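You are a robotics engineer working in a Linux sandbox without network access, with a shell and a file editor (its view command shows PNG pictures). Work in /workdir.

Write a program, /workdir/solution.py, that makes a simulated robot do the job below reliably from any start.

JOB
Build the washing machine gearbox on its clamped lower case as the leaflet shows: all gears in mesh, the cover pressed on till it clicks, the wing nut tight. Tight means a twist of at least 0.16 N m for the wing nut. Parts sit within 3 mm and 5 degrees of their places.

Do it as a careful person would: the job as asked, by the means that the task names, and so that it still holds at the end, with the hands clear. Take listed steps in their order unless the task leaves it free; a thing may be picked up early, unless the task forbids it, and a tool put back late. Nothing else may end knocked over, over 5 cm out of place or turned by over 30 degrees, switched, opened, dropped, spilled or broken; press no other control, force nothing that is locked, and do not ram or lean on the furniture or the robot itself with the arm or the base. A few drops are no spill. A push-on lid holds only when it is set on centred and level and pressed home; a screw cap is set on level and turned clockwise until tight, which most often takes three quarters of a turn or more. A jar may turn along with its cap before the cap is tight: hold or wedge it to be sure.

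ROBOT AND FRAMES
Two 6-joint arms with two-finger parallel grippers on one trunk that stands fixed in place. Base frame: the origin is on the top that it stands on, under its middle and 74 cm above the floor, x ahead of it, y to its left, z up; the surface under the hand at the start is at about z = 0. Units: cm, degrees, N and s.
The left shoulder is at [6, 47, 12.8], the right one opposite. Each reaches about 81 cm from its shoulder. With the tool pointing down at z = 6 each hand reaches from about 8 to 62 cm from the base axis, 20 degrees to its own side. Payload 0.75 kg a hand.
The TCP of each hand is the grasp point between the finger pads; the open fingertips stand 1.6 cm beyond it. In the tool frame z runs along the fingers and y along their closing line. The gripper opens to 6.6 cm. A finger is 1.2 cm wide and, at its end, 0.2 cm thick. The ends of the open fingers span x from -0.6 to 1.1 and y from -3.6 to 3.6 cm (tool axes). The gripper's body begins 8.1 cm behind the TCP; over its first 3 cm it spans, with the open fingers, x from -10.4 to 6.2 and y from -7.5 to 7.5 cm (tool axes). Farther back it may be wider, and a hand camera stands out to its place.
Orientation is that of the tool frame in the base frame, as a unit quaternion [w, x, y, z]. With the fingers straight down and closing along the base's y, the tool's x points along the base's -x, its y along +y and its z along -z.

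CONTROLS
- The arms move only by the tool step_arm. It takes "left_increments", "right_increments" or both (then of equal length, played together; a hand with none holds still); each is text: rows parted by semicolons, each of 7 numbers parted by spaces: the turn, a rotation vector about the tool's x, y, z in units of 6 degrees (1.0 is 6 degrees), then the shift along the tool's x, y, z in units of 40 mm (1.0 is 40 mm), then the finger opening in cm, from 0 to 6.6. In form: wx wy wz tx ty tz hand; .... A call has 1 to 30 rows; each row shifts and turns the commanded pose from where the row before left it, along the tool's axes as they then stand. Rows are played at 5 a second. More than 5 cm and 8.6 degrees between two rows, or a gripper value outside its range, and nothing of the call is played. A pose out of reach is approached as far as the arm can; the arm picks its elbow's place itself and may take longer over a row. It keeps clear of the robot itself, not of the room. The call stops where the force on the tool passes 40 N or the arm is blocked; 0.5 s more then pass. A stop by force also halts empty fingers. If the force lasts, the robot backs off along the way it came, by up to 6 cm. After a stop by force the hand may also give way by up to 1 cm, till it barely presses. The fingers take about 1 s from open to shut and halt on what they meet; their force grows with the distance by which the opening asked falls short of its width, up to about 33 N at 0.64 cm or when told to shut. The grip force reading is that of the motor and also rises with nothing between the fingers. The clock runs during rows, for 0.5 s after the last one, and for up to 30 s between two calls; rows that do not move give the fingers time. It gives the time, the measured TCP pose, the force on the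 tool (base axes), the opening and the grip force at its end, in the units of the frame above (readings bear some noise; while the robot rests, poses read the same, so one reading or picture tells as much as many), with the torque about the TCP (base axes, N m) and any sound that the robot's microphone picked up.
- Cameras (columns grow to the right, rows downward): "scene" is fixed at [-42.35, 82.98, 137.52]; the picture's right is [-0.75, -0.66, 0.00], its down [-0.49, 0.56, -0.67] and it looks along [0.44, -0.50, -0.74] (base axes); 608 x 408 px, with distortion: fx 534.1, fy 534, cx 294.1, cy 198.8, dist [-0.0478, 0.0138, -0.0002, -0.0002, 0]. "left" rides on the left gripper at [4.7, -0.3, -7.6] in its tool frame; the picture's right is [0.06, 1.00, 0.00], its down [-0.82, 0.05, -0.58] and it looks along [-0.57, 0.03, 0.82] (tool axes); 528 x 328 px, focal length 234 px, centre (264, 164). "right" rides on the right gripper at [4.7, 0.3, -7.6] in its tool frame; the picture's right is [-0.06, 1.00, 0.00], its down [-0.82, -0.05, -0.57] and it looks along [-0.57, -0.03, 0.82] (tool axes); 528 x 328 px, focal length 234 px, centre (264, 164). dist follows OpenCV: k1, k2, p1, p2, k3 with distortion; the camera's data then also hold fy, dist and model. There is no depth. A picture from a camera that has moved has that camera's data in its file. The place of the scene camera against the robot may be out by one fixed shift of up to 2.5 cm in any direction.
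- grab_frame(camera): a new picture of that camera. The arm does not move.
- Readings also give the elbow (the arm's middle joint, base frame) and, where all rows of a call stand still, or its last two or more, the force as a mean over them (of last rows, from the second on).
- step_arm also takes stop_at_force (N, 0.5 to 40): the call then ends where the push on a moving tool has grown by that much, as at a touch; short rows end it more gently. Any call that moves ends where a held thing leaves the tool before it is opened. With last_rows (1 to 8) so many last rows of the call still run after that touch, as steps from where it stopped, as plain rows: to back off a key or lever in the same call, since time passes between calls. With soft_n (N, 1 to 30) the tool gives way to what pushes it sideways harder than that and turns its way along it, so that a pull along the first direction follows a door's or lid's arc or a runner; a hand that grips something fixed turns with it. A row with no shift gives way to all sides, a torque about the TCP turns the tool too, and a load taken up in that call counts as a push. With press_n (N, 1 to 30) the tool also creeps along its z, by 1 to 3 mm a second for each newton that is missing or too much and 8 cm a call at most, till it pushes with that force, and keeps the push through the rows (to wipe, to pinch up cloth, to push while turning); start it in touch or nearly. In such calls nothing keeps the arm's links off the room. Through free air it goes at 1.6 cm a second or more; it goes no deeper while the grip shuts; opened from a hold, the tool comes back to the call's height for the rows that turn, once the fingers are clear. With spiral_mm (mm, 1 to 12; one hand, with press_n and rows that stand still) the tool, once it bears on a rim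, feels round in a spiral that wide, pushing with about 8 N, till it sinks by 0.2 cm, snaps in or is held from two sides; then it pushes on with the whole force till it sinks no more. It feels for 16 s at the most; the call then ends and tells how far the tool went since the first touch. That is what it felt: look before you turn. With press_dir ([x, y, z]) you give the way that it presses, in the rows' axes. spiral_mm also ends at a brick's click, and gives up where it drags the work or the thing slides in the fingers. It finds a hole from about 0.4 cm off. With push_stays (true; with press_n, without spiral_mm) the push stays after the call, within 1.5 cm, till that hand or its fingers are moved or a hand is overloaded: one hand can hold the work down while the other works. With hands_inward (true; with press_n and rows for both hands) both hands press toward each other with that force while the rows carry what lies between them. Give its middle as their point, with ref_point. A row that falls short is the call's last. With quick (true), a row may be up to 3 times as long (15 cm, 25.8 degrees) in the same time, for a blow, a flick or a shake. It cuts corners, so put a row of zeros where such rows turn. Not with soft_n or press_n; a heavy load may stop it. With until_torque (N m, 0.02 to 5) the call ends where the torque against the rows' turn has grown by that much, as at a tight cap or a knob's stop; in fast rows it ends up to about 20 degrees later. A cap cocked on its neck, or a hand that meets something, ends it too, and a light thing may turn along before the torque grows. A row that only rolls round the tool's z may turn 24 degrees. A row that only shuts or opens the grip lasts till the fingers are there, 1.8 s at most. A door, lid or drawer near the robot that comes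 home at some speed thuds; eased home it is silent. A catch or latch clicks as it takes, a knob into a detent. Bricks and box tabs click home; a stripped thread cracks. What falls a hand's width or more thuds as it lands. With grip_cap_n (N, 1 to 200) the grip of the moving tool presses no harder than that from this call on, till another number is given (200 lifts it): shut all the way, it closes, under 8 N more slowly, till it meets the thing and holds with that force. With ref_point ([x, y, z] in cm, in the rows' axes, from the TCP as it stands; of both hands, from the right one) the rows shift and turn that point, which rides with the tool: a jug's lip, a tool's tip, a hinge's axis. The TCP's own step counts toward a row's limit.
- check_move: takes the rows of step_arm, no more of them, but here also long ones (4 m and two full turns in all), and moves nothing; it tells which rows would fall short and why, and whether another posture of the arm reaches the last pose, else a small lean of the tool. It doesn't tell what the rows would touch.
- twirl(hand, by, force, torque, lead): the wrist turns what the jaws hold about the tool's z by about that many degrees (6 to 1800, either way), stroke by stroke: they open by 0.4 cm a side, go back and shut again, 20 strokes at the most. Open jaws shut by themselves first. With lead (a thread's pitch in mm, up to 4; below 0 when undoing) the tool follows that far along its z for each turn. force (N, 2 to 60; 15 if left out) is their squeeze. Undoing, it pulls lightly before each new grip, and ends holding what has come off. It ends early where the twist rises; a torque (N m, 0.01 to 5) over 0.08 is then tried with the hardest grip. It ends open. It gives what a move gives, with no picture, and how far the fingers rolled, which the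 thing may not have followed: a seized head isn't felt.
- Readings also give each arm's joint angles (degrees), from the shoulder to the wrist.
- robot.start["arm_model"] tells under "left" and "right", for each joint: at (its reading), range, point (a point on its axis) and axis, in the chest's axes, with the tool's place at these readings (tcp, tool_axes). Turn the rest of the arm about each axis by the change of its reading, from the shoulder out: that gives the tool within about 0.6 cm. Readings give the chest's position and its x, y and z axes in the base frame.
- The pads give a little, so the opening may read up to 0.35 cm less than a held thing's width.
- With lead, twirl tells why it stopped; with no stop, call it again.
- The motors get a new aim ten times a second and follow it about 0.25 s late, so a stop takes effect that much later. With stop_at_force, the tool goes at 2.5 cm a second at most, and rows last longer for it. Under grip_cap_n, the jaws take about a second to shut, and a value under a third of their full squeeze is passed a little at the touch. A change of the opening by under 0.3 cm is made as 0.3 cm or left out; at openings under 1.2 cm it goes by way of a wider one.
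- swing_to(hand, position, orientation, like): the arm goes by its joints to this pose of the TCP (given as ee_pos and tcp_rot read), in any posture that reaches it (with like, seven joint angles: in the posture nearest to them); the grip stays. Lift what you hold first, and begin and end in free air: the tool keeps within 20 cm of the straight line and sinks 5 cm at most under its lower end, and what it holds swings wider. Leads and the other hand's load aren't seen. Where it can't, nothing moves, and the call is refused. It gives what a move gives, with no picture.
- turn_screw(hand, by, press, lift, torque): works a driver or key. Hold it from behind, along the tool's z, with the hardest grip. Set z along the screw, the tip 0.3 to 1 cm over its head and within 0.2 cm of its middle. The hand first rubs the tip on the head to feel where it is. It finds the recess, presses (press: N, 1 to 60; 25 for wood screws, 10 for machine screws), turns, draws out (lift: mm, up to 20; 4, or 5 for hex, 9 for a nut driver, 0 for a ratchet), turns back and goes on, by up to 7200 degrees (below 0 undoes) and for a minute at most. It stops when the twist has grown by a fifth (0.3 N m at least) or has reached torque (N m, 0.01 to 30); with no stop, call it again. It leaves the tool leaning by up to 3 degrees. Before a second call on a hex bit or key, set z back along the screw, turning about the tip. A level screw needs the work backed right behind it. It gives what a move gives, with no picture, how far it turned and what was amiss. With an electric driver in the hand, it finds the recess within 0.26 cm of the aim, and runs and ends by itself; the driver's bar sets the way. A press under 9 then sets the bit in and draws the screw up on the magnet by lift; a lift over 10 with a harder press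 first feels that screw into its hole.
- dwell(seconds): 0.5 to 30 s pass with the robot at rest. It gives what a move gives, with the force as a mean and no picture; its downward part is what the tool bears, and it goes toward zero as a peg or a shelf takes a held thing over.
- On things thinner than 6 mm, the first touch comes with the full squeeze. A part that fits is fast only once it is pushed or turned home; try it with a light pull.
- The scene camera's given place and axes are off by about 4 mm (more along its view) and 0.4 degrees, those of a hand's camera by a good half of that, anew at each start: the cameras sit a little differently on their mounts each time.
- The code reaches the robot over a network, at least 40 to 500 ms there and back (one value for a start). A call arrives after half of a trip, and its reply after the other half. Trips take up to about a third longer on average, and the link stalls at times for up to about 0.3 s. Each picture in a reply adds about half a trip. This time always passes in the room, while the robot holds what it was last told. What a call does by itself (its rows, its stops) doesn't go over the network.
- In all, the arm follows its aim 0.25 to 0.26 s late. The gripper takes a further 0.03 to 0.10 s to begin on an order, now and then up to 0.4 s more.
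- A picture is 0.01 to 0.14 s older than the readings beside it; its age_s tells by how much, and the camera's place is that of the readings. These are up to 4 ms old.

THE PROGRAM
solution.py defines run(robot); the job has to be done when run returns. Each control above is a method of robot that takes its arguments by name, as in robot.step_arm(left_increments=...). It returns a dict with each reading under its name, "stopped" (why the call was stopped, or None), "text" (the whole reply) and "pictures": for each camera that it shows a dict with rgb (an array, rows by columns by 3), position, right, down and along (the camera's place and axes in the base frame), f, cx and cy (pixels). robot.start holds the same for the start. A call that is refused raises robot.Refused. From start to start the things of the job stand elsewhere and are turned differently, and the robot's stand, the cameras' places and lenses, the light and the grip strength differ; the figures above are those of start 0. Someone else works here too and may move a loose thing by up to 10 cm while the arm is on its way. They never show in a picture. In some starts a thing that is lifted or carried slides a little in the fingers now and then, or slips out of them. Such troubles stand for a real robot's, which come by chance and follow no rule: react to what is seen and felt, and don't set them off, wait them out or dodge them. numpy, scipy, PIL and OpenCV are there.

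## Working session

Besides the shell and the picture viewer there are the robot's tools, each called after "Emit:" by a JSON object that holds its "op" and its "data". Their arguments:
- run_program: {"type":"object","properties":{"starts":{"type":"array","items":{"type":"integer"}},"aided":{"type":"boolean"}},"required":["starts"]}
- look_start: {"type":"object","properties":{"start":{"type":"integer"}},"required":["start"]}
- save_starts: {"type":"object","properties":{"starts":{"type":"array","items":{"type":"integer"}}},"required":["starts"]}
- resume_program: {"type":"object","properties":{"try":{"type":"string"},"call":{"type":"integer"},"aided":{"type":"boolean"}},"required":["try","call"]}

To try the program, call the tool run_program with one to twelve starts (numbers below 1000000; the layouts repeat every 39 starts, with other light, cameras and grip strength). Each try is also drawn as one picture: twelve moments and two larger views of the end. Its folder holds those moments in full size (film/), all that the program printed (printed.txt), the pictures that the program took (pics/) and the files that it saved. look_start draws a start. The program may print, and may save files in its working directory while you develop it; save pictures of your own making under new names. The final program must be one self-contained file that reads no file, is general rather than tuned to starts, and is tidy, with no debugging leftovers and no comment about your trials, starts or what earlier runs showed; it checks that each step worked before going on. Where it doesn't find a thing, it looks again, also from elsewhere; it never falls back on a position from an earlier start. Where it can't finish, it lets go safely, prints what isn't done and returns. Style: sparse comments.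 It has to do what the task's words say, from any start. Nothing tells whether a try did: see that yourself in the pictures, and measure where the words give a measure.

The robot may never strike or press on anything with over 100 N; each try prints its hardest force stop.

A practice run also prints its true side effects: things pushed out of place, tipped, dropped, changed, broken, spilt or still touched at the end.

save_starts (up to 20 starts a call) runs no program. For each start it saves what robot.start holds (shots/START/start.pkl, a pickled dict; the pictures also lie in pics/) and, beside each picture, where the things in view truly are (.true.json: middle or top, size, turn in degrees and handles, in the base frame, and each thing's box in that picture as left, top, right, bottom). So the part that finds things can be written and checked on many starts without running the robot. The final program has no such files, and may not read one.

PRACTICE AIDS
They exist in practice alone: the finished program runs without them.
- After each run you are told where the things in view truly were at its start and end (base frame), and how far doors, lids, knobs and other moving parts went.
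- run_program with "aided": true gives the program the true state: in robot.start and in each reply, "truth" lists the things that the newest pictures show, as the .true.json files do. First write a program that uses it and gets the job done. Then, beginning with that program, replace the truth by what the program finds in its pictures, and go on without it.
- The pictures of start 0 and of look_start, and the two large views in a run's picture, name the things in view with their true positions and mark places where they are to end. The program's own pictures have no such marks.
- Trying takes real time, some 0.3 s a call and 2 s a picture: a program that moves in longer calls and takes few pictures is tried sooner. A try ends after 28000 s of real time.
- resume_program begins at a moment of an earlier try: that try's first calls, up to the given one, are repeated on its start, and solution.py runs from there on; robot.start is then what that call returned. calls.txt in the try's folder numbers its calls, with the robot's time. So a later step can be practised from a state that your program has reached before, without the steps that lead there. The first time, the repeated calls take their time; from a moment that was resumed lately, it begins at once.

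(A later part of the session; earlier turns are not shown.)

```bash
cd /workdir; cat src/g_plan.py
```

```text
# ---------------------------------------------------------------- grips and ways

FINGER = np.array([(-0.1, 0.1, 1.56), (0.8, 0.1, 1.56), (-0.4, 0.6, 0.5), (1.1, 0.6, 0.5), (-0.7, 1.1, -0.5),
                   (1.3, 1.1, -0.5), (-1.5, 2.2, -3), (1.8, 2.2, -3), (-2.4, 2.8, -5.5), (2.7, 2.8, -5.5)])
PALM = np.array([[x, k * y, -8.1] for k in (1, -1) for x, y in (
    (-10.4, 2.5), (-10.4, 0), (-6.5, 2.5), (-3, 7.5), (3, 7.5), (4.6, 5), (6.2, 2.5), (6.2, 0))])
POSTS = [(-2, 0, 9, 100), (6, 47, 10, 14), (6, -47, 10, 14)]  # the robot's own mast and bases: x, y, radius, top


def hand_at(point, facing, lean=0.0, depth=0.0):
    """The tool with its fingertips so deep past a point, leaning about its closing line."""
    return frame(point, rz(facing) @ ry(-lean) @ DOWN) @ frame(depth * UP - TIP)


def backed_off(T, lift):
    """The tool drawn up along its pads."""
    way = UP - T[2, 1] * T[:3, 1]
    return frame(lift * way / way[2]) @ T


class Grip:
    """The tool's pose in a part's frame, and the part's width between the fingers."""

    def __init__(self, point, facing, lean, depth, width, cost):
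        self.pose = hand_at(point, facing, lean, depth)
        self.facing, self.lean, self.width, self.cost = facing, lean, width, cost


def top_grips(kind, leans):
    return [Grip(point + 0.4 * abs(np.sin(np.radians(lean))) * UP, facing, lean, 0, kind.width, (lean / 12) ** 2)
            for (point, facing), lean in itertools.product(kind.holds, leans)]


def side_grips(kind):
    """Grips from any side, good for carrying a part but not for fitting it."""
    return [Grip(z * UP, facing, lean, depth, width, 5 - 6 * depth + abs(lean) / 8)
            for width, z, *ways in kind.waists
            for facing, lean, depth in itertools.product(*ways)]


def hand_points(opening):
    finger = FINGER + [0, opening / 2, 0]
    return np.vstack([finger, finger * [1, -1, 1], PALM])


def crowding(T, opening, obstacles):
    """A cost for how near the hand at T comes to the bench and to these upright cylinders."""
    P = apply(T, hand_points(opening))
    tips, palm = P[:, 2].min(), P[-len(PALM):, 2].min()
    if tips < -0.45 or palm < 1.0:
        return np.inf
    x, y, r, top = np.array(obstacles + POSTS, float).T[:, :, None]
    clear = np.maximum(np.hypot(P[:, 0] - x, P[:, 1] - y) - r, P[:, 2] - top).min()
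    return 6 * max(0, 1.2 - clear) ** 2 + 30 * (max(0, 0.15 - clear) + max(0, 0.05 - tips)) + max(0, 3 - palm)


def strain(arm, T, lift):
    """How awkward the tool pose T is, if the arm must also be able to rise from it."""
    if T[2, 2] > -0.5:
        return np.inf
    low, high = arm.joints(T), arm.joints(raised(T, lift))
    if not (arm.allows(low, 2) and arm.allows(high, 1)) or abs(low[3]) + abs(low[5]) > 165:
        return np.inf
    return ((low[5] / 90) ** 2 + (low[3] / 45) ** 2 + (max(0, -10 - min(low[1], high[1])) / 6) ** 2
            + (max(0, 40 - high[2]) / 12) ** 2)


def eased(arm, T):
    """T, leant inward or outward as far as the arm needs to pass there."""
    side = np.cross(UP, unit((T[:3, 3] - arm.shoulder) * [1, 1, 0]))
    for lean in sorted(range(-40, 42, 2), key=abs):
        leant = frame(T[:3, 3], rot(lean * side) @ T[:3, :3])
        q = arm.joints(leant)
        if arm.allows(q) and q[1] > -25:
            return leant
    return T


def pickups(arm, kind, T, grips, obstacles):
    """The grips that work on a part at T, as (cost, grip), best first."""
    found, top = [], kind.extent(T)[3]
    for grip in grips:
        tool = T @ grip.pose
        if abs(tool[2, 1]) < 0.7:
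            cost = grip.cost + (tool[2, 1] / 0.3) ** 2 + strain(arm, tool, top - apply(tool, TIP)[2] + 3)
            if cost < np.inf:
                cost += np.mean([crowding(tool, grip.width + spare, obstacles) for spare in (1, 2)])
                cost += 3 * sum(norm(gap(tool, failed) / [20, 20, 20, 3, 3, 3]) < 1 for failed in arm.failed)
                found.append((cost, grip))
    return sorted((pair for pair in found if pair[0] < np.inf), key=first)


def placing(arm, kind, G, seats):
    """Of these seats for a part held as G, the easiest, as (cost, seat)."""
    return min(((strain(arm, T @ G, kind.entries[0] + 1.2), T) for T in seats), key=first)


def setting_down(arm, kind, grip, spots, obstacles):
    """The best pose in which to let go of a part on the bench, as (cost, pose). A part that cannot be
    stood up in one go is laid with its top toward the arm, from where it can be."""
    best = np.inf, None
    for ease, spot in spots:
        for (tilt, cost), twist in itertools.product(kind.rests, range(-135, 136, 45)):
            if ease + cost < best[0]:
                outward = bearing(spot - arm.shoulder)
                R = rz(outward + twist) @ ry(np.copysign(tilt, grip.lean)) @ rz(-grip.facing)
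                T = frame(spot - kind.lowest(frame(R=R)) * UP, R)
                cost += ease + strain(arm, T @ grip.pose, kind.height + 3)
                cost += 5 * (tilt > 45) * (1 + R[:, 2] @ heading(outward))
                if cost < best[0]:
                    best = min(best, (cost + crowding(T @ grip.pose, grip.width + 2, obstacles), T), key=first)
    return best


def way_to(arm, goal, obstacles):
    """Poses that lead the hand and its load over the obstacles to the goal. The arm lags, so they rise early."""
    start = arm.tool()
    x, y, r, top = np.array(obstacles, float).T[:, :, None]
    hand = hand_points(max(arm.width, arm.opening))
    direct, floors = [start] + arm.line(start, goal, 2.5), []
    for T in direct:
        discs = np.c_[apply(T, hand), np.full(len(hand), 1.5)]
        if arm.load:
            kind, pose = arm.load.kind, T @ arm.load.pose
            middle_x, middle_y, radius, _ = kind.extent(pose)
            discs = np.vstack([discs, [middle_x, middle_y, kind.lowest(pose), radius]])
        beside = np.hypot(x - discs[:, 0], y - discs[:, 1]) - r - discs[:, 3] - 1.5
        height = np.maximum(3.1, (top - 2 * np.maximum(beside, 0)).max(0)) + 1.3
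        floors.append(T[2, 3] + (height - discs[:, 2]).max())
    poses = [eased(arm, raised(T, max(0, max(floors[max(k - 1, 0):k + 2]) - T[2, 3]))) for k, T in enumerate(direct)]
    rise, sink = arm.line(start, poses[0], 2.0), arm.line(poses[-1], goal, 2.0)
    return [eased(arm, T) for T in rise + poses + poses[-1:] + sink] + [goal]
```

```bash
cd /workdir; sed -n 420,750p src/h_job.py
```

```text
        arm.jaws(arm.width + spread)
        arm.load, self.lost = None, (kind, T)
        arm.move(raised(arm.tool(), kind.extent(T)[3] + 1.2 - apply(arm.tool(), TIP)[2]), step=0.8)
        return T

    def put_down(self, arm, T):
        kind = arm.load.kind
        self.travel(arm, raised(T, 1.5) @ inv(arm.load.pose))
        self.look(arm)
        arm.move(raised(T, -0.3) @ inv(arm.load.pose), step=0.3, relax=False)
        thing, self.lost = self.bench.add(kind, self.release(arm), 0.5, tilt_of(T) > 45), None
        self.follow_up(arm, thing)

    def rehearse(self, kind, G):
        """A wide part will hide the gearbox, so sight it first from where the hand will then be."""
        self.use(self.main)
        self.main.opening = 6.6
        self.travel(self.main, raised(self.case.pose @ self.seat_for(kind, G), kind.entries[0] + 0.4) @ G)
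        for _ in range(2):
            self.sight_case(self.look(self.main))

    def fetch(self, kind):
        """Get a part of this kind into the main hand."""
        for _ in range(5):
            if not self.loose(kind):
                self.lost = kind, self.case.pose
                raise Trouble('no %s has been seen' % kind.name)
            things = [t for t in self.loose(kind) if t.fallen] or self.loose(kind)
            cost, grip, thing = min(((*self.direct_grip(t), t) for t in things), key=first)
            say('plan', kind.name, thing.pose[:2, 3], 'cost %.1f' % cost) #dbg
            detour, plan = self.staging(thing) if cost > 4.5 else (np.inf, None)
            if grip and cost < detour + 3:
                if kind in (COVER, PULLEY):
                    self.rehearse(kind, grip.pose)
                return self.pick(self.main, thing, grip)
            if plan is None:
                self.doubt(thing, 'the %s cannot be gripped as it seems to lie')
            arm, grip, T = plan
            say('stage', arm.name, T[:2, 3], 'cost %.1f' % detour, 'lean', grip.lean, 'width', grip.width, 'tilt %.0f' % tilt_of(T)) #dbg
            self.pick(arm, thing, grip)
            self.put_down(arm, T)
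        raise Trouble('the %s does not come within easy reach' % kind.name)

    # ---- fitting

    def height(self, seat, point=(0, 0, 0)):
        return apply(inv(seat) @ self.main.tool() @ self.main.load.pose, point)[2]

    def line_up(self, at, lift):
        """Hold the part true over its seat; gives the seat as last seen."""
        arm = self.main
        for _ in range(3):
            seat = self.sight_case(self.look(arm)) @ at
            if not arm.load.seen:
                raise Trouble('the %s does not show in the fingers' % arm.load.kind.name)
            goal, foot = raised(seat, lift) @ inv(arm.load.pose), arm.load.pose[:3, 3]
            miss = norm(arm.miss(goal, foot))
            say('line up', arm.miss(goal, foot), truth_gap(arm.load.kind, arm.tool() @ arm.load.pose, seat @ inv(at))) #dbg
            arm.settle(goal, foot)
            if miss < 0.3:
                break
        return seat

    def lower(self, seat, lift, twist, point=(0, 0, 0), over=raised):
        """Bring this point of the part down to a height over the seat, twisting to and fro."""
        arm, start = self.main, self.height(seat, point)
        heights = np.r_[np.linspace(start, lift, int(max(start - lift, 0) / 0.15) + 4)[1:], [lift] * 4]
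        turns = twist * np.sin(np.pi / 2 * np.arange(len(heights))[::-1])
        arm.follow([over(seat @ turned(a), z) @ inv(arm.load.pose) for z, a in zip(heights, turns)], relax=False)
        say('lower %.2f -> %.2f' % (lift, self.height(seat, point)), gap(seat, arm.tool() @ arm.load.pose)[:5], arm.reply[arm.name + '_contact_force']) #dbg

    def enter(self, seat, entry, trials, twist, point=(0, 0, 0), over=raised):
        """Peck round the seat till this point of the part sinks past a height; gives the seat that was felt."""
        arm = self.main
        for trial in trials:
            tried = seat @ trial
            arm.settle(over(tried, entry + 0.3) @ inv(arm.load.pose), apply(arm.load.pose, point))
            self.lower(tried, entry - 0.6, twist, point, over)
            if arm.load.kind is RING:  # held by its wall, it tips in the fingers where it catches
                self.look(arm)
                say('  seen %.2f' % self.height(tried, point)) #dbg
            if self.height(tried, point) < entry - 0.3:
                return tried
            arm.move(over(tried, entry + 0.3) @ inv(arm.load.pose), step=0.3)
            self.look(arm)
        raise Trouble('the %s does not go in' % arm.load.kind.name)

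    def dowel_ring(self, seat):
        """Tip the ring onto the nearer dowel, then swing its other ear onto the second."""
        near = min((6.3 * heading(a) for a in (0, 180)), key=lambda p: norm(apply(self.main.load.pose, p) - TIP))

        def slanted(T, low, high):
            return raised(T, low) @ about(near, ry(np.degrees((high - low) / (2 * near[0]))))

        seat = self.enter(seat, 2.55, self.SHIFTS, 0, near, lambda T, z: slanted(T, z, z + 0.9))
        swings = [about(near, rz(a)) for a in self.TURNS]
        self.enter(seat, 2.55, swings, 0, -near, lambda T, z: slanted(T, 1.9, z))

    def insert(self):
        arm, kind = self.main, self.main.load.kind
        at = self.seat_for(kind, inv(arm.load.pose))
        twist = 8 / kind.radius
        self.travel(arm, raised(self.case.pose @ at, kind.entries[0] + 1.0) @ inv(arm.load.pose))
        seat = self.line_up(at, kind.entries[0] + 0.4)
        if kind is RING:
            arm.move(raised(seat, 3.4) @ inv(arm.load.pose), step=0.8)
            seat = self.line_up(at, 3.0)
            self.dowel_ring(seat)
        felt = seat
        for entry in kind.entries[kind in (RING, SUN):]:
            felt = self.enter(felt, entry, self.SHIFTS, twist)
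        if kind is COVER:
            self.look(arm)
            felt = self.enter(felt, 0.95, [turned(a) for a in self.TURNS], 0.5)
        if kind is NUT:
            z = self.height(felt) - 0.1
            arm.follow([felt @ upright(z * UP, -a) @ inv(arm.load.pose) for a in range(6, 140, 6)], relax=False)
        else:
            self.push_home(felt, twist)
        self.release(arm, 0.8)
        view = self.look(arm)
        if not self.accept(at, self.sight_on_case(view, self.sight_case(view), kind, at)):
            raise Trouble('the %s does not show in its seat' % kind.name)
        self.lost = None

    def push_home(self, seat, twist):
        arm = self.main
        for trial in self.SHIFTS[:6]:
            self.lower(seat @ trial, -0.3, twist)
            if self.height(seat) < 0.3:
                return
            arm.move(raised(arm.tool(), 0.2), step=0.3)
            self.look(arm)
        raise Trouble('the %s does not go home' % arm.load.kind.name)

    def clicked(self):
        sounds = [sound for sound in self.main.heard if sound in ('snap', 'click', 'pop')]
        return COVER not in self.todo and bool(sounds) and sounds[-1] != 'pop'

    def press_cover(self):
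        """Press with the fingertips on both sides of the hub, harder and harder, till it clicks."""
        arm = self.main
        self.use(arm)
        at = next(T for kind, T in self.built if kind is COVER)
        G = pickups(arm, COVER, self.case.pose @ at, top_grips(COVER, [0]), [])[0][1].pose
        arm.opening = 4.0
        if norm(arm.miss(self.case.pose @ at @ G)[:2]) > 1:
            self.travel(arm, raised(self.case.pose @ at @ G, 2.5))
        goal = self.sight_case(self.look(arm)) @ at @ G
        arm.settle(goal)
        arm.follow([raised(goal, -z) for z in (0.2, 0.4, 0.5)], relax=False)
        arm.jaws(0.0, 2)
        touching, force = [raised(goal, -0.4)], 8 * UP
        arm.follow(touching * 2, force, relax=False)
        for push in (14, 20, 24, 27, 30, 32, 34, 35, 36):
            force = force + [0.5, 0.5, 0.9] * (push * UP - arm.reply[arm.name + '_contact_force'])
            arm.follow(touching * 4, force, relax=False)
            say('push', push, arm.miss(goal), arm.reply[arm.name + '_contact_force']) #dbg
            if self.clicked() or norm(arm.miss(touching[0])) > 0.6:
                break
        arm.follow(touching * 3, np.outer((0.5, 0.2, 0.05), force), relax=False)
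        arm.jaws(4.0)
        arm.move(raised(goal, 2.5), step=0.8)
        if not self.clicked():
            raise Trouble('the cover has not clicked')

    def twist(self):
        return abs(self.main.reply[self.main.name + '_wrist_torque'][2])

    def spin(self, nut, G):
        """Run the nut round by its wings as far as the wrist goes; True if it begins to bind."""
        arm = self.main
        try:
            for turns in np.array_split(np.arange(4, 110 - arm.q[5], 6), 3):
                arm.follow([nut @ turned(-a) @ G for a in turns], relax=False, until_torque=0.14)
                if self.twist() > 0.15:
                    return True
        except Trouble:
            if 'torque' not in str(arm.reply['stopped']):
                raise
            return True
        return False

    def stroke(self, nut, G):
        """Once the nut binds, turn it only a few degrees at a time."""
        arm = self.main
        self.binding = self.binding or self.spin(nut, G)
        if self.binding:
            a = yaw_of(inv(nut) @ arm.tool() @ inv(G))
            while self.twist() < 0.4 and arm.q[5] < 155:
                a -= 3
                arm.follow([nut @ turned(a + d) @ G for d in (1.5, 0)], relax=False)
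                say(' step', self.twist(), 'q6 %.1f' % arm.q[5], arm.miss(nut @ G)) #dbg
            self.binding, self.tight = self.twist() > 0.15, self.twist() >= 0.4

    def sight_nut(self, G):
        """Wind the wrist back with the fingers wide round the nut, and see how the nut stands."""
        arm, at = self.main, self.built[-1][1]
        if self.binding:
            arm.rest()
        arm.jaws(6.2)
        arm.anchor(afresh=True)
        around = upright((self.case.pose @ at)[:3, 3], yaw_of(arm.tool() @ inv(G))) @ G
        if norm(arm.miss(around)) > 0.7:
            self.travel(arm, raised(around, 3))
            arm.settle(raised(around, 3), within=0.2)
            arm.move(around, step=0.8)
        arm.roll(-110 - arm.q[5])
        view = self.look(arm)
        case = self.sight_case(view)
        seen = self.sight_on_case(view, case, NUT, at)
        if seen is None:
            raise Trouble('the wing nut does not show on the shaft')
        self.built[-1] = NUT, upright(seen[2, 3] * UP, yaw_of(seen))
        return case @ self.built[-1][1]

    def tighten(self):
        """The fingers stay just clear of the nut's body, so that they cannot tug at the shaft."""
        arm, G = self.main, hand_at(0.35 * UP, 0)
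        self.use(arm)
        for _ in range(24):
            nut = self.sight_nut(G)
            self.finished = self.tight and self.built[-1][1][2, 3] < PULLEY.seat + PULLEY.height + 0.15
            if self.finished:
                return
            nut = min((nut, nut @ turned(180)), key=lambda T: abs(wrap(arm.joints(T @ G)[5] + 55)))
            arm.settle(nut @ G, within=0.12)
            arm.jaws(2.4)
            if self.tight:  # the shaft has ridden up
                say('press shaft') #dbg
                dips, pushes = (0.2, 0.4, 0.6, 0.6, 0.3, 0), (0, 0, 13, 13, 0, 0)
                arm.follow([raised(nut @ G, -z) for z in dips], np.outer(pushes, UP))
            else:
                self.stroke(nut, G)
        raise Trouble('the wing nut does not come down tight')

    def inspect_drive(self):
        arm = self.main
        self.use(arm)
        facing, turns = bearing(self.case.pose[:3, 3] - arm.shoulder), []
        for turn, back, z in ((35, 5, 10), (-35, 5, 10), (0, 2, 7)):
            place = self.case.pose[:3, 3] - back * heading(facing + turn) + z * UP
            self.travel(arm, eased(arm, hand_at(place, facing + turn, 0)))
            view = self.look(arm)
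            seen = self.sight_on_case(view, self.sight_case(view), DRIVE, frame(CARRIER.seat * UP))
            if seen is not None:
                turns.append(wrap(yaw_of(seen), 90))
        if not turns:
            raise Trouble('the square drive does not show in the case')
        self.drive = turns[-1] if abs(np.median(turns)) > 3 else 0.0

    # ---- the whole

    def recover(self, failures):
        """Get the hand free after a trouble. A part that is home, or will not come away, stays where it is."""
        arm = self.busy
        arm.take(self.robot.dwell(seconds=1.0))
        if arm.emptied():
            self.lost, arm.load = (arm.load.kind, arm.tool() @ arm.load.pose), None
            say('dropped', self.lost[0].name, 'from', self.lost[1][:3, 3], 'case', self.case.pose[:2, 3]) #dbg
        if not arm.load:
            arm.rest()
            arm.jaws(arm.width + 1.0 * (arm.width > 0.4))
            return arm.move(eased(arm, raised(arm.tool(), max(0, 14 - arm.tool()[2, 3]))))
        kind, here = arm.load.kind, (arm.tool() @ arm.load.pose)[:3, 3]
        obstacles = self.surroundings()
        _, T = setting_down(arm, kind, arm.load.grip, self.free_spots(arm, kind, here, obstacles), obstacles)
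        if T is None or failures > 2 or norm(here - self.seats(kind)[0][:3, 3]) < 0.5:
            self.release(arm)
        else:
            self.put_down(arm, T)

    def step(self):
        if self.case is None:
            self.survey()
        elif self.drive is None:
            self.inspect_drive()
        elif self.lost:
            self.search()
            self.lost = None
        elif self.todo[:1] == [PULLEY] and not self.clicked():
            self.press_cover()
        elif self.todo:
            checkpoint(self) #dbg
            self.fetch(self.todo[0])
            self.insert()
        else:
            checkpoint(self, 'tighten') #dbg
            self.tighten()

    def build(self):
        troubles, failures = [], 0
        while not self.finished:
            try:
                if failures:
                    self.recover(failures)
                failures = 0
                if troubles.count(len(self.built)) >= self.MOST_TROUBLES or self.busy.reply['t'] > self.MOST_SECONDS:
                    raise Hopeless('too much has gone wrong')
                self.step()
            except (Trouble, self.robot.Refused) as trouble:
                say('TROUBLE', trouble) #dbg
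                print('Trouble:', trouble)
                troubles += [len(self.built)] * (3 if 'force' in str(trouble) else 1)
                failures += 1
                if failures > 6:
                    raise Hopeless(str(trouble))

    def withdraw(self):
        try:
            self.park(self.busy)
        except (Trouble, self.robot.Refused) as trouble:
            print('The hand is not clear:', trouble)

    def report(self):
        left = ['fitting the ' + kind.name for kind in self.todo]
        left += ['pressing the cover home'] * (not self.clicked()) + ['tightening the wing nut'] * (not self.finished)
        print('Not done: ' + ', '.join(left) if left else 'The gearbox is built.')


def run(robot):
    job = Job(robot)
    try:
        job.build()
    except Hopeless as reason:
        print('Giving up:', reason)
    job.withdraw()
    job.report()
```

```bash
cd /workdir; cat src/d_view.py; cat src/f_fallen.py
```

```text
# ---------------------------------------------------------------- pictures

class Fit:
    """A pose, how well the picture pins it down, and the share of the model's edges that were found."""

    def __init__(self, pose, information=None, score=0.0, length=0.0):
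        self.pose, self.information, self.score, self.length = pose, information, score, length


def pad(layers, reach):
    return np.pad(layers, ((0, 0), (reach, reach), (reach, reach)))


class View:
    """One picture of a hand camera. A body is a list of shapes, each with its pose in the body."""

    def __init__(self, picture, arm):
        self.picture, self.arm, self.q, self.width = picture, arm, arm.q, arm.width
        self.f, self.centre = picture['f'], np.array([picture['cx'], picture['cy']]) - 0.5
        self.rgb = picture['rgb'].astype(np.float32)
        self.size = np.array(self.rgb.shape[1::-1])
        self.fingers = finger_shape(self.width)
        self.screens = []
        self.place()
        smooth = cv2.GaussianBlur(20 * np.sqrt(self.rgb + 10), (0, 0), 0.6)
        self.gx, self.gy = (cv2.Scharr(smooth, -1, *d) / 32 for d in ((1, 0), (0, 1)))
        xx, xy, yy = ((a * b).sum(2) for a, b in itertools.combinations_with_replacement((self.gx, self.gy), 2))
        self.faint = max(2.0, 2.6 * np.sqrt(np.percentile(xx + yy, 40)))
        strength = (xx + yy) / (xx + yy + (1.3 * self.faint) ** 2)
        shares = ((c * c * xx + 2 * c * s * xy + s * s * yy) / (xx + yy + 1e-3)
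                  for c, s, _ in (heading(a).astype(np.float32) for a in range(0, 180, 15)))
        self.slants = np.stack([cv2.GaussianBlur(share ** 4 * strength, (0, 0), 1.0) for share in shares])
        red, green, blue = np.log(cv2.GaussianBlur(self.rgb, (0, 0), 0.8) + 3).transpose(2, 0, 1)
        self.colour = np.dstack([red - green, blue - green, green])

    def place(self):
        self.tool = self.arm.tool(self.q)
        self.camera = self.tool @ self.arm.mount()
        self.eye = self.camera[:3, 3]

    def behind(self, body, T):
        """This view, with the body at T hiding what lies behind it."""
        view = copy.copy(self)
        view.screens = self.screens + [(shape, T @ at) for shape, at in body]
        return view

    def pixels(self, P):
        C = (P - self.eye) @ self.camera[:3, :3]
        return self.centre + self.f * C[..., :2] / np.maximum(C[..., 2:], 0.1)

    def on_level(self, uv, z):
        ray = np.concatenate([(uv - self.centre) / self.f, 1 + 0 * uv[..., :1]], -1) @ self.camera[:3, :3].T
        return self.eye + ray * (z - self.eye[2]) / np.minimum(ray[..., 2:], -0.05)

    def shows(self, P):
        uv = self.pixels(P)
        on = ((uv > 3) & (uv < self.size - 4)).all(1)
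        for shape, T in [(self.fingers, self.tool)] + self.screens:
            on[on] = ~shape.hides(apply(inv(T), self.eye), apply(inv(T), P[on]), 0.15)
        return on

    def outline(self, body, T, screened=True):
        """The body's edge points that show, in its frame, each with the piece of edge it stands for."""
        eye = apply(inv(T), self.eye)
        points, pieces = [], []
        for i, (shape, at) in enumerate(body):
            P, D, on = shape.edges(apply(inv(at), eye))
            P, D = apply(at, P), shape.step * D @ at[:3, :3].T
            for other, there in body[:i] + body[i + 1:]:
                on[on] = ~other.hides(apply(inv(there), eye), apply(inv(there), P[on]))
            if screened:
                on[on] = self.shows(apply(T, P[on]))
            points.append(P[on])
            pieces.append(D[on])
        return np.vstack(points), np.vstack(pieces)

    def project(self, P, D, T):
        uv = self.pixels(apply(T, P))
        along = self.pixels(apply(T, P + D)) - uv
        return uv, unit(along)[:, ::-1] * [-1, 1], np.minimum(norm(along, axis=1) / 4, 1)

    def crossings(self, uv, normal, sigma):
        """For each point, the way to the picture's edge across it, and how sure that is."""
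        steps = np.arange(-np.ceil(6 * sigma) - 1, np.ceil(6 * sigma) + 2) / 2
        Q = (uv[:, None] + steps[:, None] * normal[:, None]).astype(np.float32)
        gx, gy = (cv2.remap(g, Q[..., 0], Q[..., 1], cv2.INTER_CUBIC) for g in (self.gx, self.gy))
        nx, ny = normal.T[:, :, None, None]
        across, along = norm(gx * nx + gy * ny, axis=2), norm(gy * nx - gx * ny, axis=2)[:, 1:-1]
        a, b, c = across[:, :-2], across[:, 1:-1], across[:, 2:]
        peak = (b > a) & (b >= c)
        at = steps[1:-1] + 0.25 * peak * (a - c) / np.minimum(a - 2 * b + c, -1e-6)
        odds = peak * b ** 4 / (b ** 4 + self.faint ** 4)
        odds = odds * np.exp(-(2 * along / (b + 1e-6)) ** 2 - 0.5 * (at / sigma) ** 2)
        total = odds.sum(1)
        return (odds * at).sum(1) / (total + 1e-9), 1.3 * total / (total + 0.3)

    def votes(self, padded, P, D, T, reach):
        """How much of these edges meets the picture's, for each slide of up to reach pixels, and their sum."""
        uv, normal, weight = self.project(P, D, T)
        bins = np.round(bearing(normal.T) / 15).astype(int) % 12
        corner = np.clip(np.round(uv), 0, self.size - 1).astype(int)
        votes = np.zeros((2 * reach + 1,) * 2, np.float32)
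        for k, (u, v), w in zip(bins, corner, weight.astype(np.float32)):
            votes += w * padded[k, v:v + 2 * reach + 1, u:u + 2 * reach + 1]
        return votes, weight.sum()

    def search(self, body, poses, reach, screened=True):
        """The poses, each slid sideways by up to reach pixels to where it matches best; best first."""
        padded, found = pad(self.slants, reach), []
        for T in poses:
            P, D = self.outline(body, T, screened)
            if len(P) < 10:
                continue
            votes, total = self.votes(padded, P, D, T, reach)
            row, column = np.unravel_index(votes.argmax(), votes.shape)
            middle = apply(T, P.mean(0))
            shift = self.on_level(self.pixels(middle) + [column - reach, row - reach], middle[2]) - middle
            found.append((-votes.max() / (total + 2), frame(shift) @ T))
        return [T for _, T in sorted(found, key=first)]

    def pull(self, P, D, T, sigma):
        """What the picture's edges tell of a pose: information, its gradient, edges found, edges sought."""
        uv, normal, weight = self.project(P, D, T)
        way, sure = self.crossings(uv, normal, sigma)
        J = np.array([((self.pixels(apply(nudge(T, 1e-3 * e), P)) - uv) * normal).sum(1) for e in np.eye(6)]) / 1e-3
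        weighted = J * weight * sure / sigma ** 2
        self.drawn = uv, sure #dbg
        return weighted @ J.T, weighted @ way, weight @ sure, weight.sum()

    def fit(self, body, T, expected, covariance, sigmas=(2.2, 1.5, 1.0, 0.7, 0.6), screened=True, others=()):
        prior = inv(covariance)
        for k, sigma in enumerate(np.repeat(sigmas, 3)):
            if k % 4 == 0:
                outlines = [(view, *view.outline(body, T, screened)) for view in (self, *others)]
                if min(len(P) for _, P, _ in outlines) < 10:
                    return Fit(T)
            pulls = [view.pull(P, D, T, sigma) for view, P, D in outlines]
            information, gradient, found, sought = map(sum, zip(*pulls))
            T = nudge(T, np.linalg.solve(information + prior, gradient + prior @ gap(T, expected)))
        fit = Fit(T, information, found / (sought + 1), 4 * sought)
        fit.drawn = self.drawn #dbg
        return fit

    def eared(self, kind, T):
        """Ear edges that are found where this pose has them, less those that are not."""
        P, D = self.outline(kind.ears, T)
        if len(P) < 5:
            return 0.0
        uv, normal, weight = self.project(P, D, T)
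        return weight @ (self.crossings(uv, normal, 0.8)[1] - 0.35)

    def by_ears(self, kind, T, span=90):
        """Teeth and ribs repeat; only the ears tell how a ring or a cover is turned."""
        turns = [a for a in range(-120, 121, 10 if kind is RING else 60) if -span < a <= span]
        return T @ turned(max(turns, key=lambda a: self.eared(kind, T @ turned(a)) + 3 * (a == 0)))

    def match(self, kind, T, covariance):
        """Find a part near T: first its round edges, then how it is turned, then all of it."""
        spread = np.sqrt(np.r_[np.diag(covariance)[:3], np.diag(T[:3, :3] @ covariance[3:, 3:] @ T[:3, :3].T)])
        scale = self.f / norm(T[:3, 3] - self.eye)
        reach = int(np.clip(2.5 * max(spread[3:5]) * scale + 3, 6, 36))
        step = 1.5 * self.f / (scale ** 2 * kind.radius)
        depths = step * np.arange(-int(2 * spread[5] / step), int(2 * spread[5] / step) + 1)
        plain, whole = [(kind.round, frame())], [(kind.shape, frame())]
        turn = max(1.0, min(kind.period / 6, 110 / (scale * kind.radius)))
        span = min(kind.period / 2, max(15, 3 * spread[2]))
        fits = []
        for start in self.search(plain, [raised(T, dz) for dz in depths], reach)[:1]:
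            start = self.fit(plain, start, T, covariance, (2.2, 1.2)).pose
            spun = [start @ turned(a) for a in np.arange(-span, span, turn)]
            starts = self.search(whole, spun, 2)[:2] if span < 30 or not kind.ears else []
            for start in starts + (self.search(kind.ears, spun, 2)[:2] + [start] if kind.ears else []):
                Z = rz(yaw_of(inv(T) @ start))
                both = np.kron(np.eye(2), Z)
                loose = both.T @ covariance @ both + np.diag([0, 0, 25, 0, 0, 0])
                fits.append(self.fit(whole, start, T @ frame(R=Z), loose, (1.5, 1.0, 0.7, 0.6)))

        def merit(fit):
            if not kind.ears:
                return fit.score
            unexpected = abs(yaw_of(inv(T) @ fit.pose)) > 5 + spread[2]
            return fit.score + 0.02 * self.eared(kind, fit.pose) - 0.06 * unexpected

        return max(fits or [Fit(T)], key=merit)

    def bench_colour(self):
        """The commonest hue of the picture beside the fingers, and its brightness."""
        uv = np.mgrid[4:self.size[0] - 4:5, 4:self.size[1] - 4:5].reshape(2, -1).T
        uv = uv[self.shows(self.on_level(uv, 0))]
        colours = self.colour[uv[:, 1], uv[:, 0]]
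        near = norm(colours[::20, None, :2] - colours[:, :2], axis=2) < 0.1
        return np.median(colours[near[near.sum(1).argmax()]], axis=0)

    def likeness(self, tint):
        return np.exp(-0.5 * (((self.colour - self.arm.bench - tint[0]) / tint[1]) ** 2).sum(2) ** 2)

    def sample(self, layer, P):
        uv = np.clip(np.round(self.pixels(P)), 0, self.size - 1).astype(int)
        return layer[uv[..., 1], uv[..., 0]]

    def contrast(self, body, T):
        """How well the body's outline at T parts dark from light."""
        uv, normal, weight = self.project(*self.outline(body, T, False), T)
        sides = [np.clip(np.round(uv + k * normal), 0, self.size - 1).astype(int) for k in (2.5, -2.5)]
        a, b = (self.colour[side[:, 1], side[:, 0], 2] for side in sides)
        return weight @ np.minimum(abs(a - b), 0.8) / (weight.sum() + 1)

    def grid(self):
        return np.mgrid[0:self.size[1]:2, 0:self.size[0]:2][::-1].transpose(1, 2, 0)

    def clear(self):
        """1 for each pixel that the fingers leave free."""
        places = self.on_level(self.grid(), 0)
        return np.kron(self.shows(places.reshape(-1, 3)).reshape(places.shape[:2]), np.ones((2, 2), np.float32))

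    def crisp(self):
        """1 at edges that are too sharp to be a shadow's."""
        fine = np.dstack([self.gx, self.gy])
        excess = norm(fine, axis=2) - 1.3 * norm(cv2.GaussianBlur(fine, (0, 0), 2), axis=2)
        return cv2.dilate(np.float32(excess > self.faint), np.ones((3, 3)))

    def strange(self, kind, bodies, area):
        """The edge maps without what lies outside an area of the bench, what is not this kind's colour,
        and what the bodies, each with its pose and a margin, account for."""
        inside = np.kron(area(self.on_level(self.grid(), 0)), np.ones((2, 2), np.float32))
        keep = cv2.erode(self.clear() * inside, np.ones((9, 9)))
        if kind in (SUN, COVER):  # bare metal mirrors what is round it
            keep *= self.crisp()
        else:
            keep *= cv2.dilate(self.likeness(kind.tint * [[1, 1, 1], [1.5, 1.5, 2]]), np.ones((5, 5)))
        unknown = np.ones_like(keep)
        for body, T, margin in bodies:
            P, D = self.outline(body, T)
            ends = [np.round(self.pixels(apply(T, P + k * D))).astype(np.int32) for k in (-0.5, 0.5)]
            stroke = 2 + int(2 * margin * self.f / norm(T[:3, 3] - self.eye))
            cv2.polylines(unknown, list(np.stack(ends, 1)), False, 0.39 if kind is SUN else 0, stroke)
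        return self.slants * keep * unknown

    def candidates(self, kinds):
        """Places on the bench that have a part's colour, with the bench's colour round them."""
        grid, clear = self.grid(), self.clear()
        bench = clear * self.likeness([[0, 0, -0.2], [0.25, 0.25, 1.2]])
        for kind in kinds:
            like = clear * self.likeness(kind.tint)
            skip = 1 if kind.radius < 3 else 2
            places = self.on_level(grid[::skip, ::skip], kind.level).reshape(-1, 3) * [1, 1, 0]
            places = places[norm(places - self.eye, axis=1) < 2 * self.eye[2]]
            score = np.ones(len(places))
            for layer, points in ((like, kind.skin), (bench, kind.around)):
                hits, seen = self.sample(np.dstack([layer, clear]), places[:, None] + points).mean(1).T
                score = score * hits / np.maximum(seen, 0.6)
                places, score = places[score > 0.3], score[score > 0.3]
            for _ in range(6 if kind.radius < 3 else 2):
                if len(score):
                    best = places[score.argmax()]
                    self.colour_score = score.max() #dbg
                    yield kind, best
                    apart = norm(places - best, axis=1) > 1.3 * kind.radius
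                    places, score = places[apart], score[apart]

    def coloured(self, kind, T):
        """The share of the part's top that has its hue; the hand's shadow may darken it, glare may bleach it."""
        P = apply(T, kind.skin)
        on = self.shows(P) & ~kind.shape.hides(apply(inv(T), self.eye), kind.skin)
        shade = 3 if norm(T[:3, 3] - self.eye) < 20 else 1
        like = np.maximum(self.likeness(kind.tint * [[1, 1, 1], [1, 1, shade]]), 0.6 * (self.rgb.max(2) > 250))
        return self.sample(like, P[on]).sum() / max(on.sum(), len(on) / 3)


# ---------------------------------------------------------------- parts that lie anyhow

def attitudes(kind):
    """Turns that cover the ways in which a part can come to lie."""
    step, most = {PLANET: (18, 180), NUT: (22, 180), SUN: (11, 180)}.get(kind, (7, 60))
    spins = np.arange(0, kind.period, {PLANET: 15, NUT: 22.5}.get(kind, 360))
    return [rot(tilt * heading(way)) @ rz(spin) for tilt in np.linspace(0, most, int(most / step) + 1)
            for way in np.linspace(0, 360, int(360 * np.sin(np.radians(tilt)) / step) + 1, endpoint=False)
            for spin in spins]


def busy_places(views, maps, size, places, count):
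    """Those of the places that have many edges round them in every view, the busiest first."""
    busy = np.full(len(places), np.inf)
    for view, slants in zip(views, maps):
        sigma = 0.6 * size * view.f / norm(places.mean(0) - view.eye)
        density = cv2.GaussianBlur(np.float32(slants.max(0) > 0.4), (0, 0), sigma)
        busy = np.minimum(busy, view.sample(density, places) * view.shows(places))
    found = []
    while len(found) < count and busy.max() > 0.15 / size:
        found.append(places[busy.argmax()])
        busy[norm(places - found[-1], axis=1) < 1.5 + 0.5 * size] = 0
    return found


def poses_near(views, maps, kind, place):
    """Poses of a part near this place whose edges meet those of all the views, as (-share, pose), best first."""
    span = 1.2 + 0.35 * kind.radius
    shifts = np.mgrid[-span:span:0.15, -span:span:0.15, -span:span:0.25].reshape(3, -1).T
    slides = [np.round(view.pixels(place + shifts) - view.pixels(place)).astype(int) for view in views]
    reach = int(np.abs(slides).max())
    maps, cells = [pad(m, reach) for m in maps], [(s + reach) @ [1, 2 * reach + 1] for s in slides]
    body, found = [(kind.shape if kind.radius < 3 else kind.round, frame())], []
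    for R in attitudes(kind):
        T = frame(place - R @ kind.middle, R)
        polls = [view.votes(m, *view.outline(body, T), T, reach) for view, m in zip(views, maps)]
        shares = sum(votes.ravel()[c] for (votes, _), c in zip(polls, cells)) / (sum(n for _, n in polls) + 20)
        shares[shifts[:, 2] + kind.lowest(T) < -0.5] = 0
        found.append((-shares.max(), frame(shifts[shares.argmax()]) @ T))
    return sorted(found, key=first)


def refined(views, kind, T):
    def fit(shape, start, sigmas):
        loose = np.diag([12, 12, 12, 1, 1, 1]) ** 2
        return views[0].fit([(shape, frame())], start, start, loose, sigmas, others=views[1:])

    starts = [T]
    if kind is not NUT:
        T = fit(kind.shape if kind is PLANET else kind.round, T, (2.2, 1.5)).pose
        spun = [T @ turned(a) for a in np.arange(0, kind.period, 10 / kind.radius)]
        starts = views[0].search(kind.ears or [(kind.shape, frame())], spun, 2)[:1] + [T]
    if kind is PLANET:
        starts += [S @ about(0.8 * UP, rx(180)) for S in starts]
    return max((fit(kind.shape, S, (1.5, 1.0, 0.8)) for S in starts), key=lambda f: f.score)


def find_fallen(views, maps, kind, places):
    """Sightings of a part in any pose at the places, which must rest on edges that nothing else explains."""
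    spots = busy_places(views, maps, min(kind.radius, 5.5), places, 5)
    found = sorted((pair for place in spots for pair in poses_near(views, maps, kind, place)[:6]), key=first)
    body, fits = [(kind.shape, frame())], []
    for _, T in found[:14]:
        fit = refined(views, kind, T)
        polls = [view.votes(pad(m, 1), *view.outline(body, fit.pose), fit.pose, 1) for view, m in zip(views, maps)]
        fit.strange = sum(votes.max() for votes, _ in polls) / (sum(n for _, n in polls) + 20) #dbg
        if sum(votes.max() - 0.12 * n for votes, n in polls) > 3 and kind.lowest(fit.pose) > -0.7:
            fits.append(fit)
    return fits
```

```bash
cd /workdir; cat src/a_geom.py; cat src/e_arm.py; cat dev/off.py; cat dev/ed.py
```

```text
import copy
import itertools
import operator
import re

import cv2
import numpy as np
from scipy.spatial import ConvexHull
from scipy.spatial.transform import Rotation

# ---------------------------------------------------------------- poses (cm, degrees)

UP = np.array([0., 0., 1.])
DOWN = np.diag([-1., 1., -1.])
TIP = np.array([0.35, 0., 1.56])  # midway between the fingertips, in the tool frame
norm, inv, first = np.linalg.norm, np.linalg.inv, operator.itemgetter(0)


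def rot(v):
    return cv2.Rodrigues(np.radians(np.asarray(v, float)))[0]


def unrot(R):
    return Rotation.from_matrix(R).as_rotvec(degrees=True)


def rx(a):
    return rot([a, 0, 0])


def ry(a):
    return rot([0, a, 0])


def rz(a):
    return rot([0, 0, a])


def frame(p=(0, 0, 0), R=np.eye(3)):
    T = np.eye(4)
    T[:3, :3], T[:3, 3] = R, p
    return T


def upright(p, yaw=0.0):
    return frame(p, rz(yaw))


def turned(yaw):
    return frame(R=rz(yaw))


def about(p, R):
    return frame(p - R @ p, R)


def apply(T, P):
    return np.asarray(P, float) @ T[:3, :3].T + T[:3, 3]


def nudge(T, d):
    return T @ frame(d[3:], rot(d[:3]))


def gap(A, B):
    """The turn and shift, in A's axes, that lead from A to B."""
    D = inv(A) @ B
    return np.r_[unrot(D[:3, :3]), D[:3, 3]]


def raised(T, dz):
    return frame([0, 0, dz]) @ T


def bearing(v):
    return np.degrees(np.arctan2(v[1], v[0]))


def heading(a):
    return rz(a)[:, 0]


def yaw_of(T):
    return bearing([T[0, 0] + T[1, 1], T[1, 0] - T[0, 1]])


def acos(x):
    return np.degrees(np.arccos(np.clip(x, -1, 1)))


def tilt_of(T):
    return acos(T[2, 2])


def wrap(a, period=360.0):
    return (a + period / 2) % period - period / 2


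def unit(v):
    return v / (norm(v, axis=-1, keepdims=True) + 1e-12)


def camera_frame(picture):
    axes = np.c_[picture['right'], picture['down'], picture['along']]
    return frame(picture['position'], Rotation.from_matrix(axes).as_matrix())


# ---------------------------------------------------------------- the arms

class Trouble(Exception):
    """A step did not work, but may the next time."""


class Hopeless(Exception):
    """The job cannot be finished."""


class Arm:
    """One arm. Its joints stick and sag, so it is told to go a little beyond where it should."""

    LOW = np.array([-170, -100, 24, -165, 12, -166])
    HIGH = np.array([170, 68, 172, 165, 122, 166])
    STIFF = np.array([245, 430, 470, 100, 190, 15])  # N cm a degree
    # Spread of what the readings miss: joint zeros, the camera's mount, bending, the bench's height.
    SPREAD = np.array([1.5, 1.5, 2, 2.5, 2.5, 3, 0.25, 0.25, 0.25, 0.25, 0.25, 0.25,
                       0.6, 0.6, 0.6, 0.4, 0.1])

    def __init__(self, robot, name):
        self.robot, self.name = robot, name
        self.inward = 1 if name == 'right' else -1
        self.shoulder = np.array([6, -47 * self.inward, 12.8])
        self.error = np.zeros(len(self.SPREAD))
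        self.trail = np.zeros((2, 6))
        self.opening = 6.6
        self.heard, self.failed = [], []
        self.take(robot.start)
        self.aim = self.bench = self.load = None
        self.nominal_mount = inv(self.forward(self.q)) @ camera_frame(robot.start['pictures'][name])

    def take(self, reply):
        self.reply = reply
        self.listen(reply)
        self.width = reply[self.name + '_width']
        turn = Rotation.from_quat(np.roll(reply[self.name + '_tcp_rot'], -1))
        self.q = self.inverse(frame(reply[self.name + '_ee_pos'], turn.as_matrix()))

    def listen(self, reply):
        self.heard += re.findall('[a-z]+', str(reply.get('heard') or ''))

    def forward(self, q):
        upper = rz(q[0]) @ ry(q[1])
        fore = upper @ ry(q[2])
        hand = fore @ rz(q[3]) @ ry(q[4]) @ rz(q[5])
        return frame(self.shoulder + upper @ [5.955, 0, 30] + 30 * fore[:, 2] + 19.97 * hand[:, 2], hand)

    def inverse(self, T):
        wrist = T[:3, 3] - 19.97 * T[:3, 2] - self.shoulder
        waist, d, upper = bearing(wrist), norm(wrist), 30.585
        lift = bearing([wrist[2], norm(wrist[:2])]) - acos((upper ** 2 + d * d - 900) / (2 * upper * d))
        elbow = acos((d * d - upper ** 2 - 900) / (60 * upper))
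        M = (rz(waist) @ ry(lift + elbow)).T @ T[:3, :3]
        return np.array([waist, lift - 11.227, elbow + 11.227,
                         bearing(M[:, 2]), acos(M[2, 2]), bearing(M[2] * [-1, 1, 1])])

    @staticmethod
    def levers(q):
        """How far the upper arm, the forearm and the hand point outward."""
        hand = ry(q[1] + q[2]) @ rz(q[3]) @ ry(q[4])
        return np.sin(np.radians(q[1] + 11.2)), np.sin(np.radians(q[1] + q[2])), hand[0, 2]

    def offsets(self, q, error):
        upper, fore, hand = self.levers(q)
        return error[:6] + [0, error[12] * upper + error[13] * fore, error[14] * fore, 0, error[15] * hand, 0]

    def tool(self, q=None, error=None):
        """Where the tool truly is at these readings."""
        q = self.q if q is None else q
        error = self.error if error is None else error
        return raised(self.forward(q + self.offsets(q, error)), error[16])

    def mount(self, error=None):
        return nudge(frame(), (self.error if error is None else error)[6:12]) @ self.nominal_mount

    def joints(self, T):
        q = self.inverse(raised(T, -self.error[16]))
        return q - self.offsets(q - self.offsets(q, self.error), self.error)

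    def allows(self, q, spare=0.0):
        return np.all((q > self.LOW + spare * np.array([1, 1, 2, 1, 1, 1])) & (q < self.HIGH - spare))

    def sticking(self, q):
        """Reading less aim, for each joint as it turns backward (row 0) and forward (row 1)."""
        upper, fore, hand = self.levers(q)
        sag = np.array([0, 1.15 * upper + 0.75 * fore + 0.1 * hand, 0.33 * fore + 0.1 * hand, 0, 0.2 * hand, 0])
        grip = np.array([0.17, 0.35, 0.25, 0.15, 0.2, 0.22]) + 0.58 * abs(sag)
        return np.array([sag + grip, sag - grip]) + self.trail

    def give(self, q, force):
        """How far the joints give under a force at the fingertips."""
        tip = apply(self.forward(q), TIP)
        J = np.array([apply(self.forward(q + 0.01 * e), TIP) - tip for e in np.eye(6)]) / np.radians(0.01)
        return J @ force / self.STIFF

    def attitude(self, T):
        R = rz(-bearing(T[:3, 3] - self.shoulder)) @ T[:3, :3] @ DOWN
        return Rotation.from_matrix(R).as_euler('YXZ', degrees=True)

    def pose(self, azimuth, radius, z, attitude=(0, 0, 0)):
        R = rz(azimuth) @ Rotation.from_euler('YXZ', attitude, degrees=True).as_matrix() @ DOWN
        return frame(self.shoulder * [1, 1, 0] + radius * heading(azimuth) + z * UP, R)

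    def line(self, A, B, step):
        """Poses along a straight line, bent outward where it would come near the arm's base."""
        a, b = A[:3, 3] - self.shoulder, B[:3, 3] - self.shoulder
        ea, eb = self.attitude(A), self.attitude(B)
        turn = norm(eb - ea + [0, 0, bearing(b) - bearing(a)])
        n = int(np.ceil(max(norm(b - a) / step, turn / min(7, 5 * step), 0.01)))
        least = min(norm(a[:2]), norm(b[:2]), 32)
        poses = []
        for t in np.arange(1, n + 1) / n:
            p = a + t * (b - a)
            poses.append(self.pose(bearing(p), max(norm(p[:2]), least), p[2] + self.shoulder[2], ea + t * (eb - ea)))
        return poses

    def call(self, control, **options):
        self.take(getattr(self.robot, control)(**options))
        note('call', arm=self.name, control=control, options=options, reply=self.reply, q=self.q, aim=self.aim) #dbg
        if self.reply['stopped'] or 'out of reach' in self.reply['text']:
            self.aim = None
            raise Trouble('the %s arm stopped: %s' % (self.name, self.reply['stopped'] or 'out of reach'))
        if self.emptied():
            raise Trouble('the %s has slipped out' % self.load.kind.name)

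    def emptied(self):
        return self.load and self.width < self.load.grip.width - 0.8

    def text(self, rows):
        return {self.name + '_increments': '; '.join(
            ' '.join('%.5f' % v for v in (*row[:3] / 6, *row[3:] / 4, self.opening)) for row in rows)}

    def send(self, rows, **options):
        for i in range(0, len(rows), 30):
            self.call('step_arm', **self.text(rows[i:i + 30]), **options)

    def anchor(self, afresh=False):
        """Rows count from the robot's last aim; set that outright where it is unknown or may have drifted."""
        if self.aim is None or afresh:
            aim = self.forward(self.q - self.sticking(self.q).mean(0)) if self.aim is None else self.aim
            try:
                self.call('swing_to', hand=self.name, position=aim[:3, 3].tolist(),
                          orientation=np.roll(Rotation.from_matrix(aim[:3, :3]).as_quat(), 1).tolist(),
                          like=self.reply[self.name + '_joint angles'])
                self.aim = aim
            except self.robot.Refused:
                self.aim = self.forward(self.q) if self.aim is None else self.aim

    def follow(self, poses, forces=0.0, relax=True, **options):
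        """Go through these true poses, bearing these forces at the fingertips. Relaxed, the arm does not creep on."""
        self.anchor()
        path = [self.joints(T) for T in poses]
        if not all(self.allows(q, -3) for q in path):
            raise Trouble('a pose is beyond the %s arm' % self.name)
        aims, q, way, run = [], self.q, np.zeros(6), np.zeros(6)
        for goal, force in zip(path, np.broadcast_to(forces, (len(path), 3))):
            back, ahead = self.sticking(goal)
            way = np.clip(way + (goal - q) / 0.06, -1, 1)
            q, run = goal, goal - q + run * (run * (goal - q) >= 0)
            calm = goal - (back + ahead) / 2
            aims.append(calm + (self.give(goal, -force) if force.any() else way * (back - ahead) / 2))
        rows = []
        for aim in aims + (aims[-1:] * 4 + [calm] if relax else aims[-1:]):
            T = self.forward(aim)
            d = gap(self.aim, T)
            n = int(np.ceil(max(norm(d[:3]) / 8.4, norm(d[3:]) / 4.9, 0.01)))
            rows += [np.r_[d[:3], rot(-d[:3] * k / n) @ d[3:]] / n for k in range(n)]
            self.aim = T
        self.send(rows, **options)
        note('follow', arm=self.name, goal=goal, q=self.q, aim=aims[-1], run=run, push=forces, relax=relax, way=way, trail=self.trail.copy()) #dbg
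        for j in np.flatnonzero(relax * abs(run) > 0.4):
            rates = np.where([run[j] < 0, run[j] > 0], 0.22, 0.1)
            self.trail[:, j] = np.clip(self.trail[:, j] + rates * np.clip(self.q[j] - q[j], -0.4, 0.4), -0.6, 0.6)

    def move(self, *goals, step=2.0, **options):
        poses = [self.tool()]
        for goal in goals:
            poses += self.line(poses[-1], goal, step) + [goal] * int(norm(gap(poses[-1], goal)[3:]) > 3)
        self.follow(poses[1:], **options)

    def rest(self):
        """Stop pushing, and bring any joint that is at its end back into range."""
        self.follow([self.tool(np.clip(self.q, self.LOW, self.HIGH))], relax=False)

    def miss(self, goal, point=TIP):
        return apply(self.tool(), point) - apply(goal, point)

    def settle(self, goal, point=TIP, within=0.08):
        for _ in range(4):
            miss = self.miss(goal, point)
            if norm(miss[:2]) < within and abs(miss[2]) < 2 * within and norm(gap(self.tool(), goal)[:3]) < 1:
                break
            self.move(goal)
            within *= 1.15

    def roll(self, by):
        self.anchor()
        n = int(abs(by) / 23.9) + 1
        self.aim = self.aim @ turned(by)
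        self.send([np.array([0, 0, by / n, 0, 0, 0])] * n)

    def jaws(self, opening, wait=1):
        self.opening = min(opening, 6.6)
        self.send([np.zeros(6)] * (1 + wait))
"""offline helpers"""
import sys,glob,pickle,time
sys.path.insert(0,'/workdir/dev')
from plot import plot,grid
for f in sorted(glob.glob('/workdir/src/*.py')): exec(compile(open(f).read(),f,'exec'))
np.set_printoptions(precision=2,suppress=True,linewidth=200)
LOG=[]
def note(tag,**k): LOG.append(dict(tag=tag,**k))
def load(r): return pickle.load(open(glob.glob(f'/workdir/runs/{r}/log.pkl')[0],'rb'))
class Fake:
    def __init__(s,L): s.start=L[0]['start']
def draw(rgb,fit,size=300,label='',whole=False):
    if 'drawn' not in fit: return np.zeros((8,8,3),np.uint8)
    uv,w=fit['drawn']; lo=np.clip(uv.min(0)-10,0,[500,300]).astype(int); hi=np.clip(uv.max(0)+11,lo+10,[528,328]).astype(int)
    if whole: lo,hi=np.array([0,0]),np.array([528,328])
    sc=size/max(hi-lo)
    im=(255*(rgb[lo[1]:hi[1],lo[0]:hi[0],::-1]/255.)**.7).astype(np.uint8); im=cv2.resize(im,None,fx=sc,fy=sc,interpolation=cv2.INTER_CUBIC)
    for p,ww in zip(uv,w): cv2.circle(im,tuple(np.round((p-lo+.5)*sc-.5).astype(int).tolist()),int(sc>2.5),(255,0,0) if ww>.5 else (0,0,255),-1)
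    im=im[::-1,::-1].copy(); cv2.putText(im,label,(2,13),0,.45,(255,255,255),1); return im
import io
TRUTH={}; SPY=None
def say(*a): print(*a)
def truth_gap(*a): return ''
class _U(pickle.Unpickler):
    def persistent_load(s,k): return globals()[k[1:]]
def job_from(b):
    job=_U(io.BytesIO(b)).load()[0]
    for a in job.arms: a.__dict__.setdefault('failed',[])
    return job
def unpack(job,d):
    arm=[a for a in job.arms if a.name==d['arm']][0]; arm.q,arm.width=d['q'],d['width']
    v=View(d,arm); v.tool,v.camera=d['tool'],d['camera']; v.eye=v.camera[:3,3]; return v
def samples(pat):
    for f in sorted(glob.glob(f'/workdir/runs/{pat}/sample_*.pkl'),key=lambda f:(f.split('/')[-2],int(f.split('_')[-1][:-4]))):
        s=pickle.load(open(f,'rb')); s['name']=f.split('/')[-2].replace('_start','.')+'#'+f.split('_')[-1][:-4]; yield s
class F:
    def __init__(s,p): s.p='/workdir/'+p; s.s=open(s.p).read()
    def rep(s,a,b):
        assert s.s.count(a)==1,(s.s.count(a),a); s.s=s.s.replace(a,b); open(s.p,'w').write(s.s); return s
    def cut(s,a,z,b):
        i=s.s.index(a); j=s.s.index(z,i+1) if z else len(s.s); s.s=s.s[:i]+b+s.s[j:]; open(s.p,'w').write(s.s); return s
```

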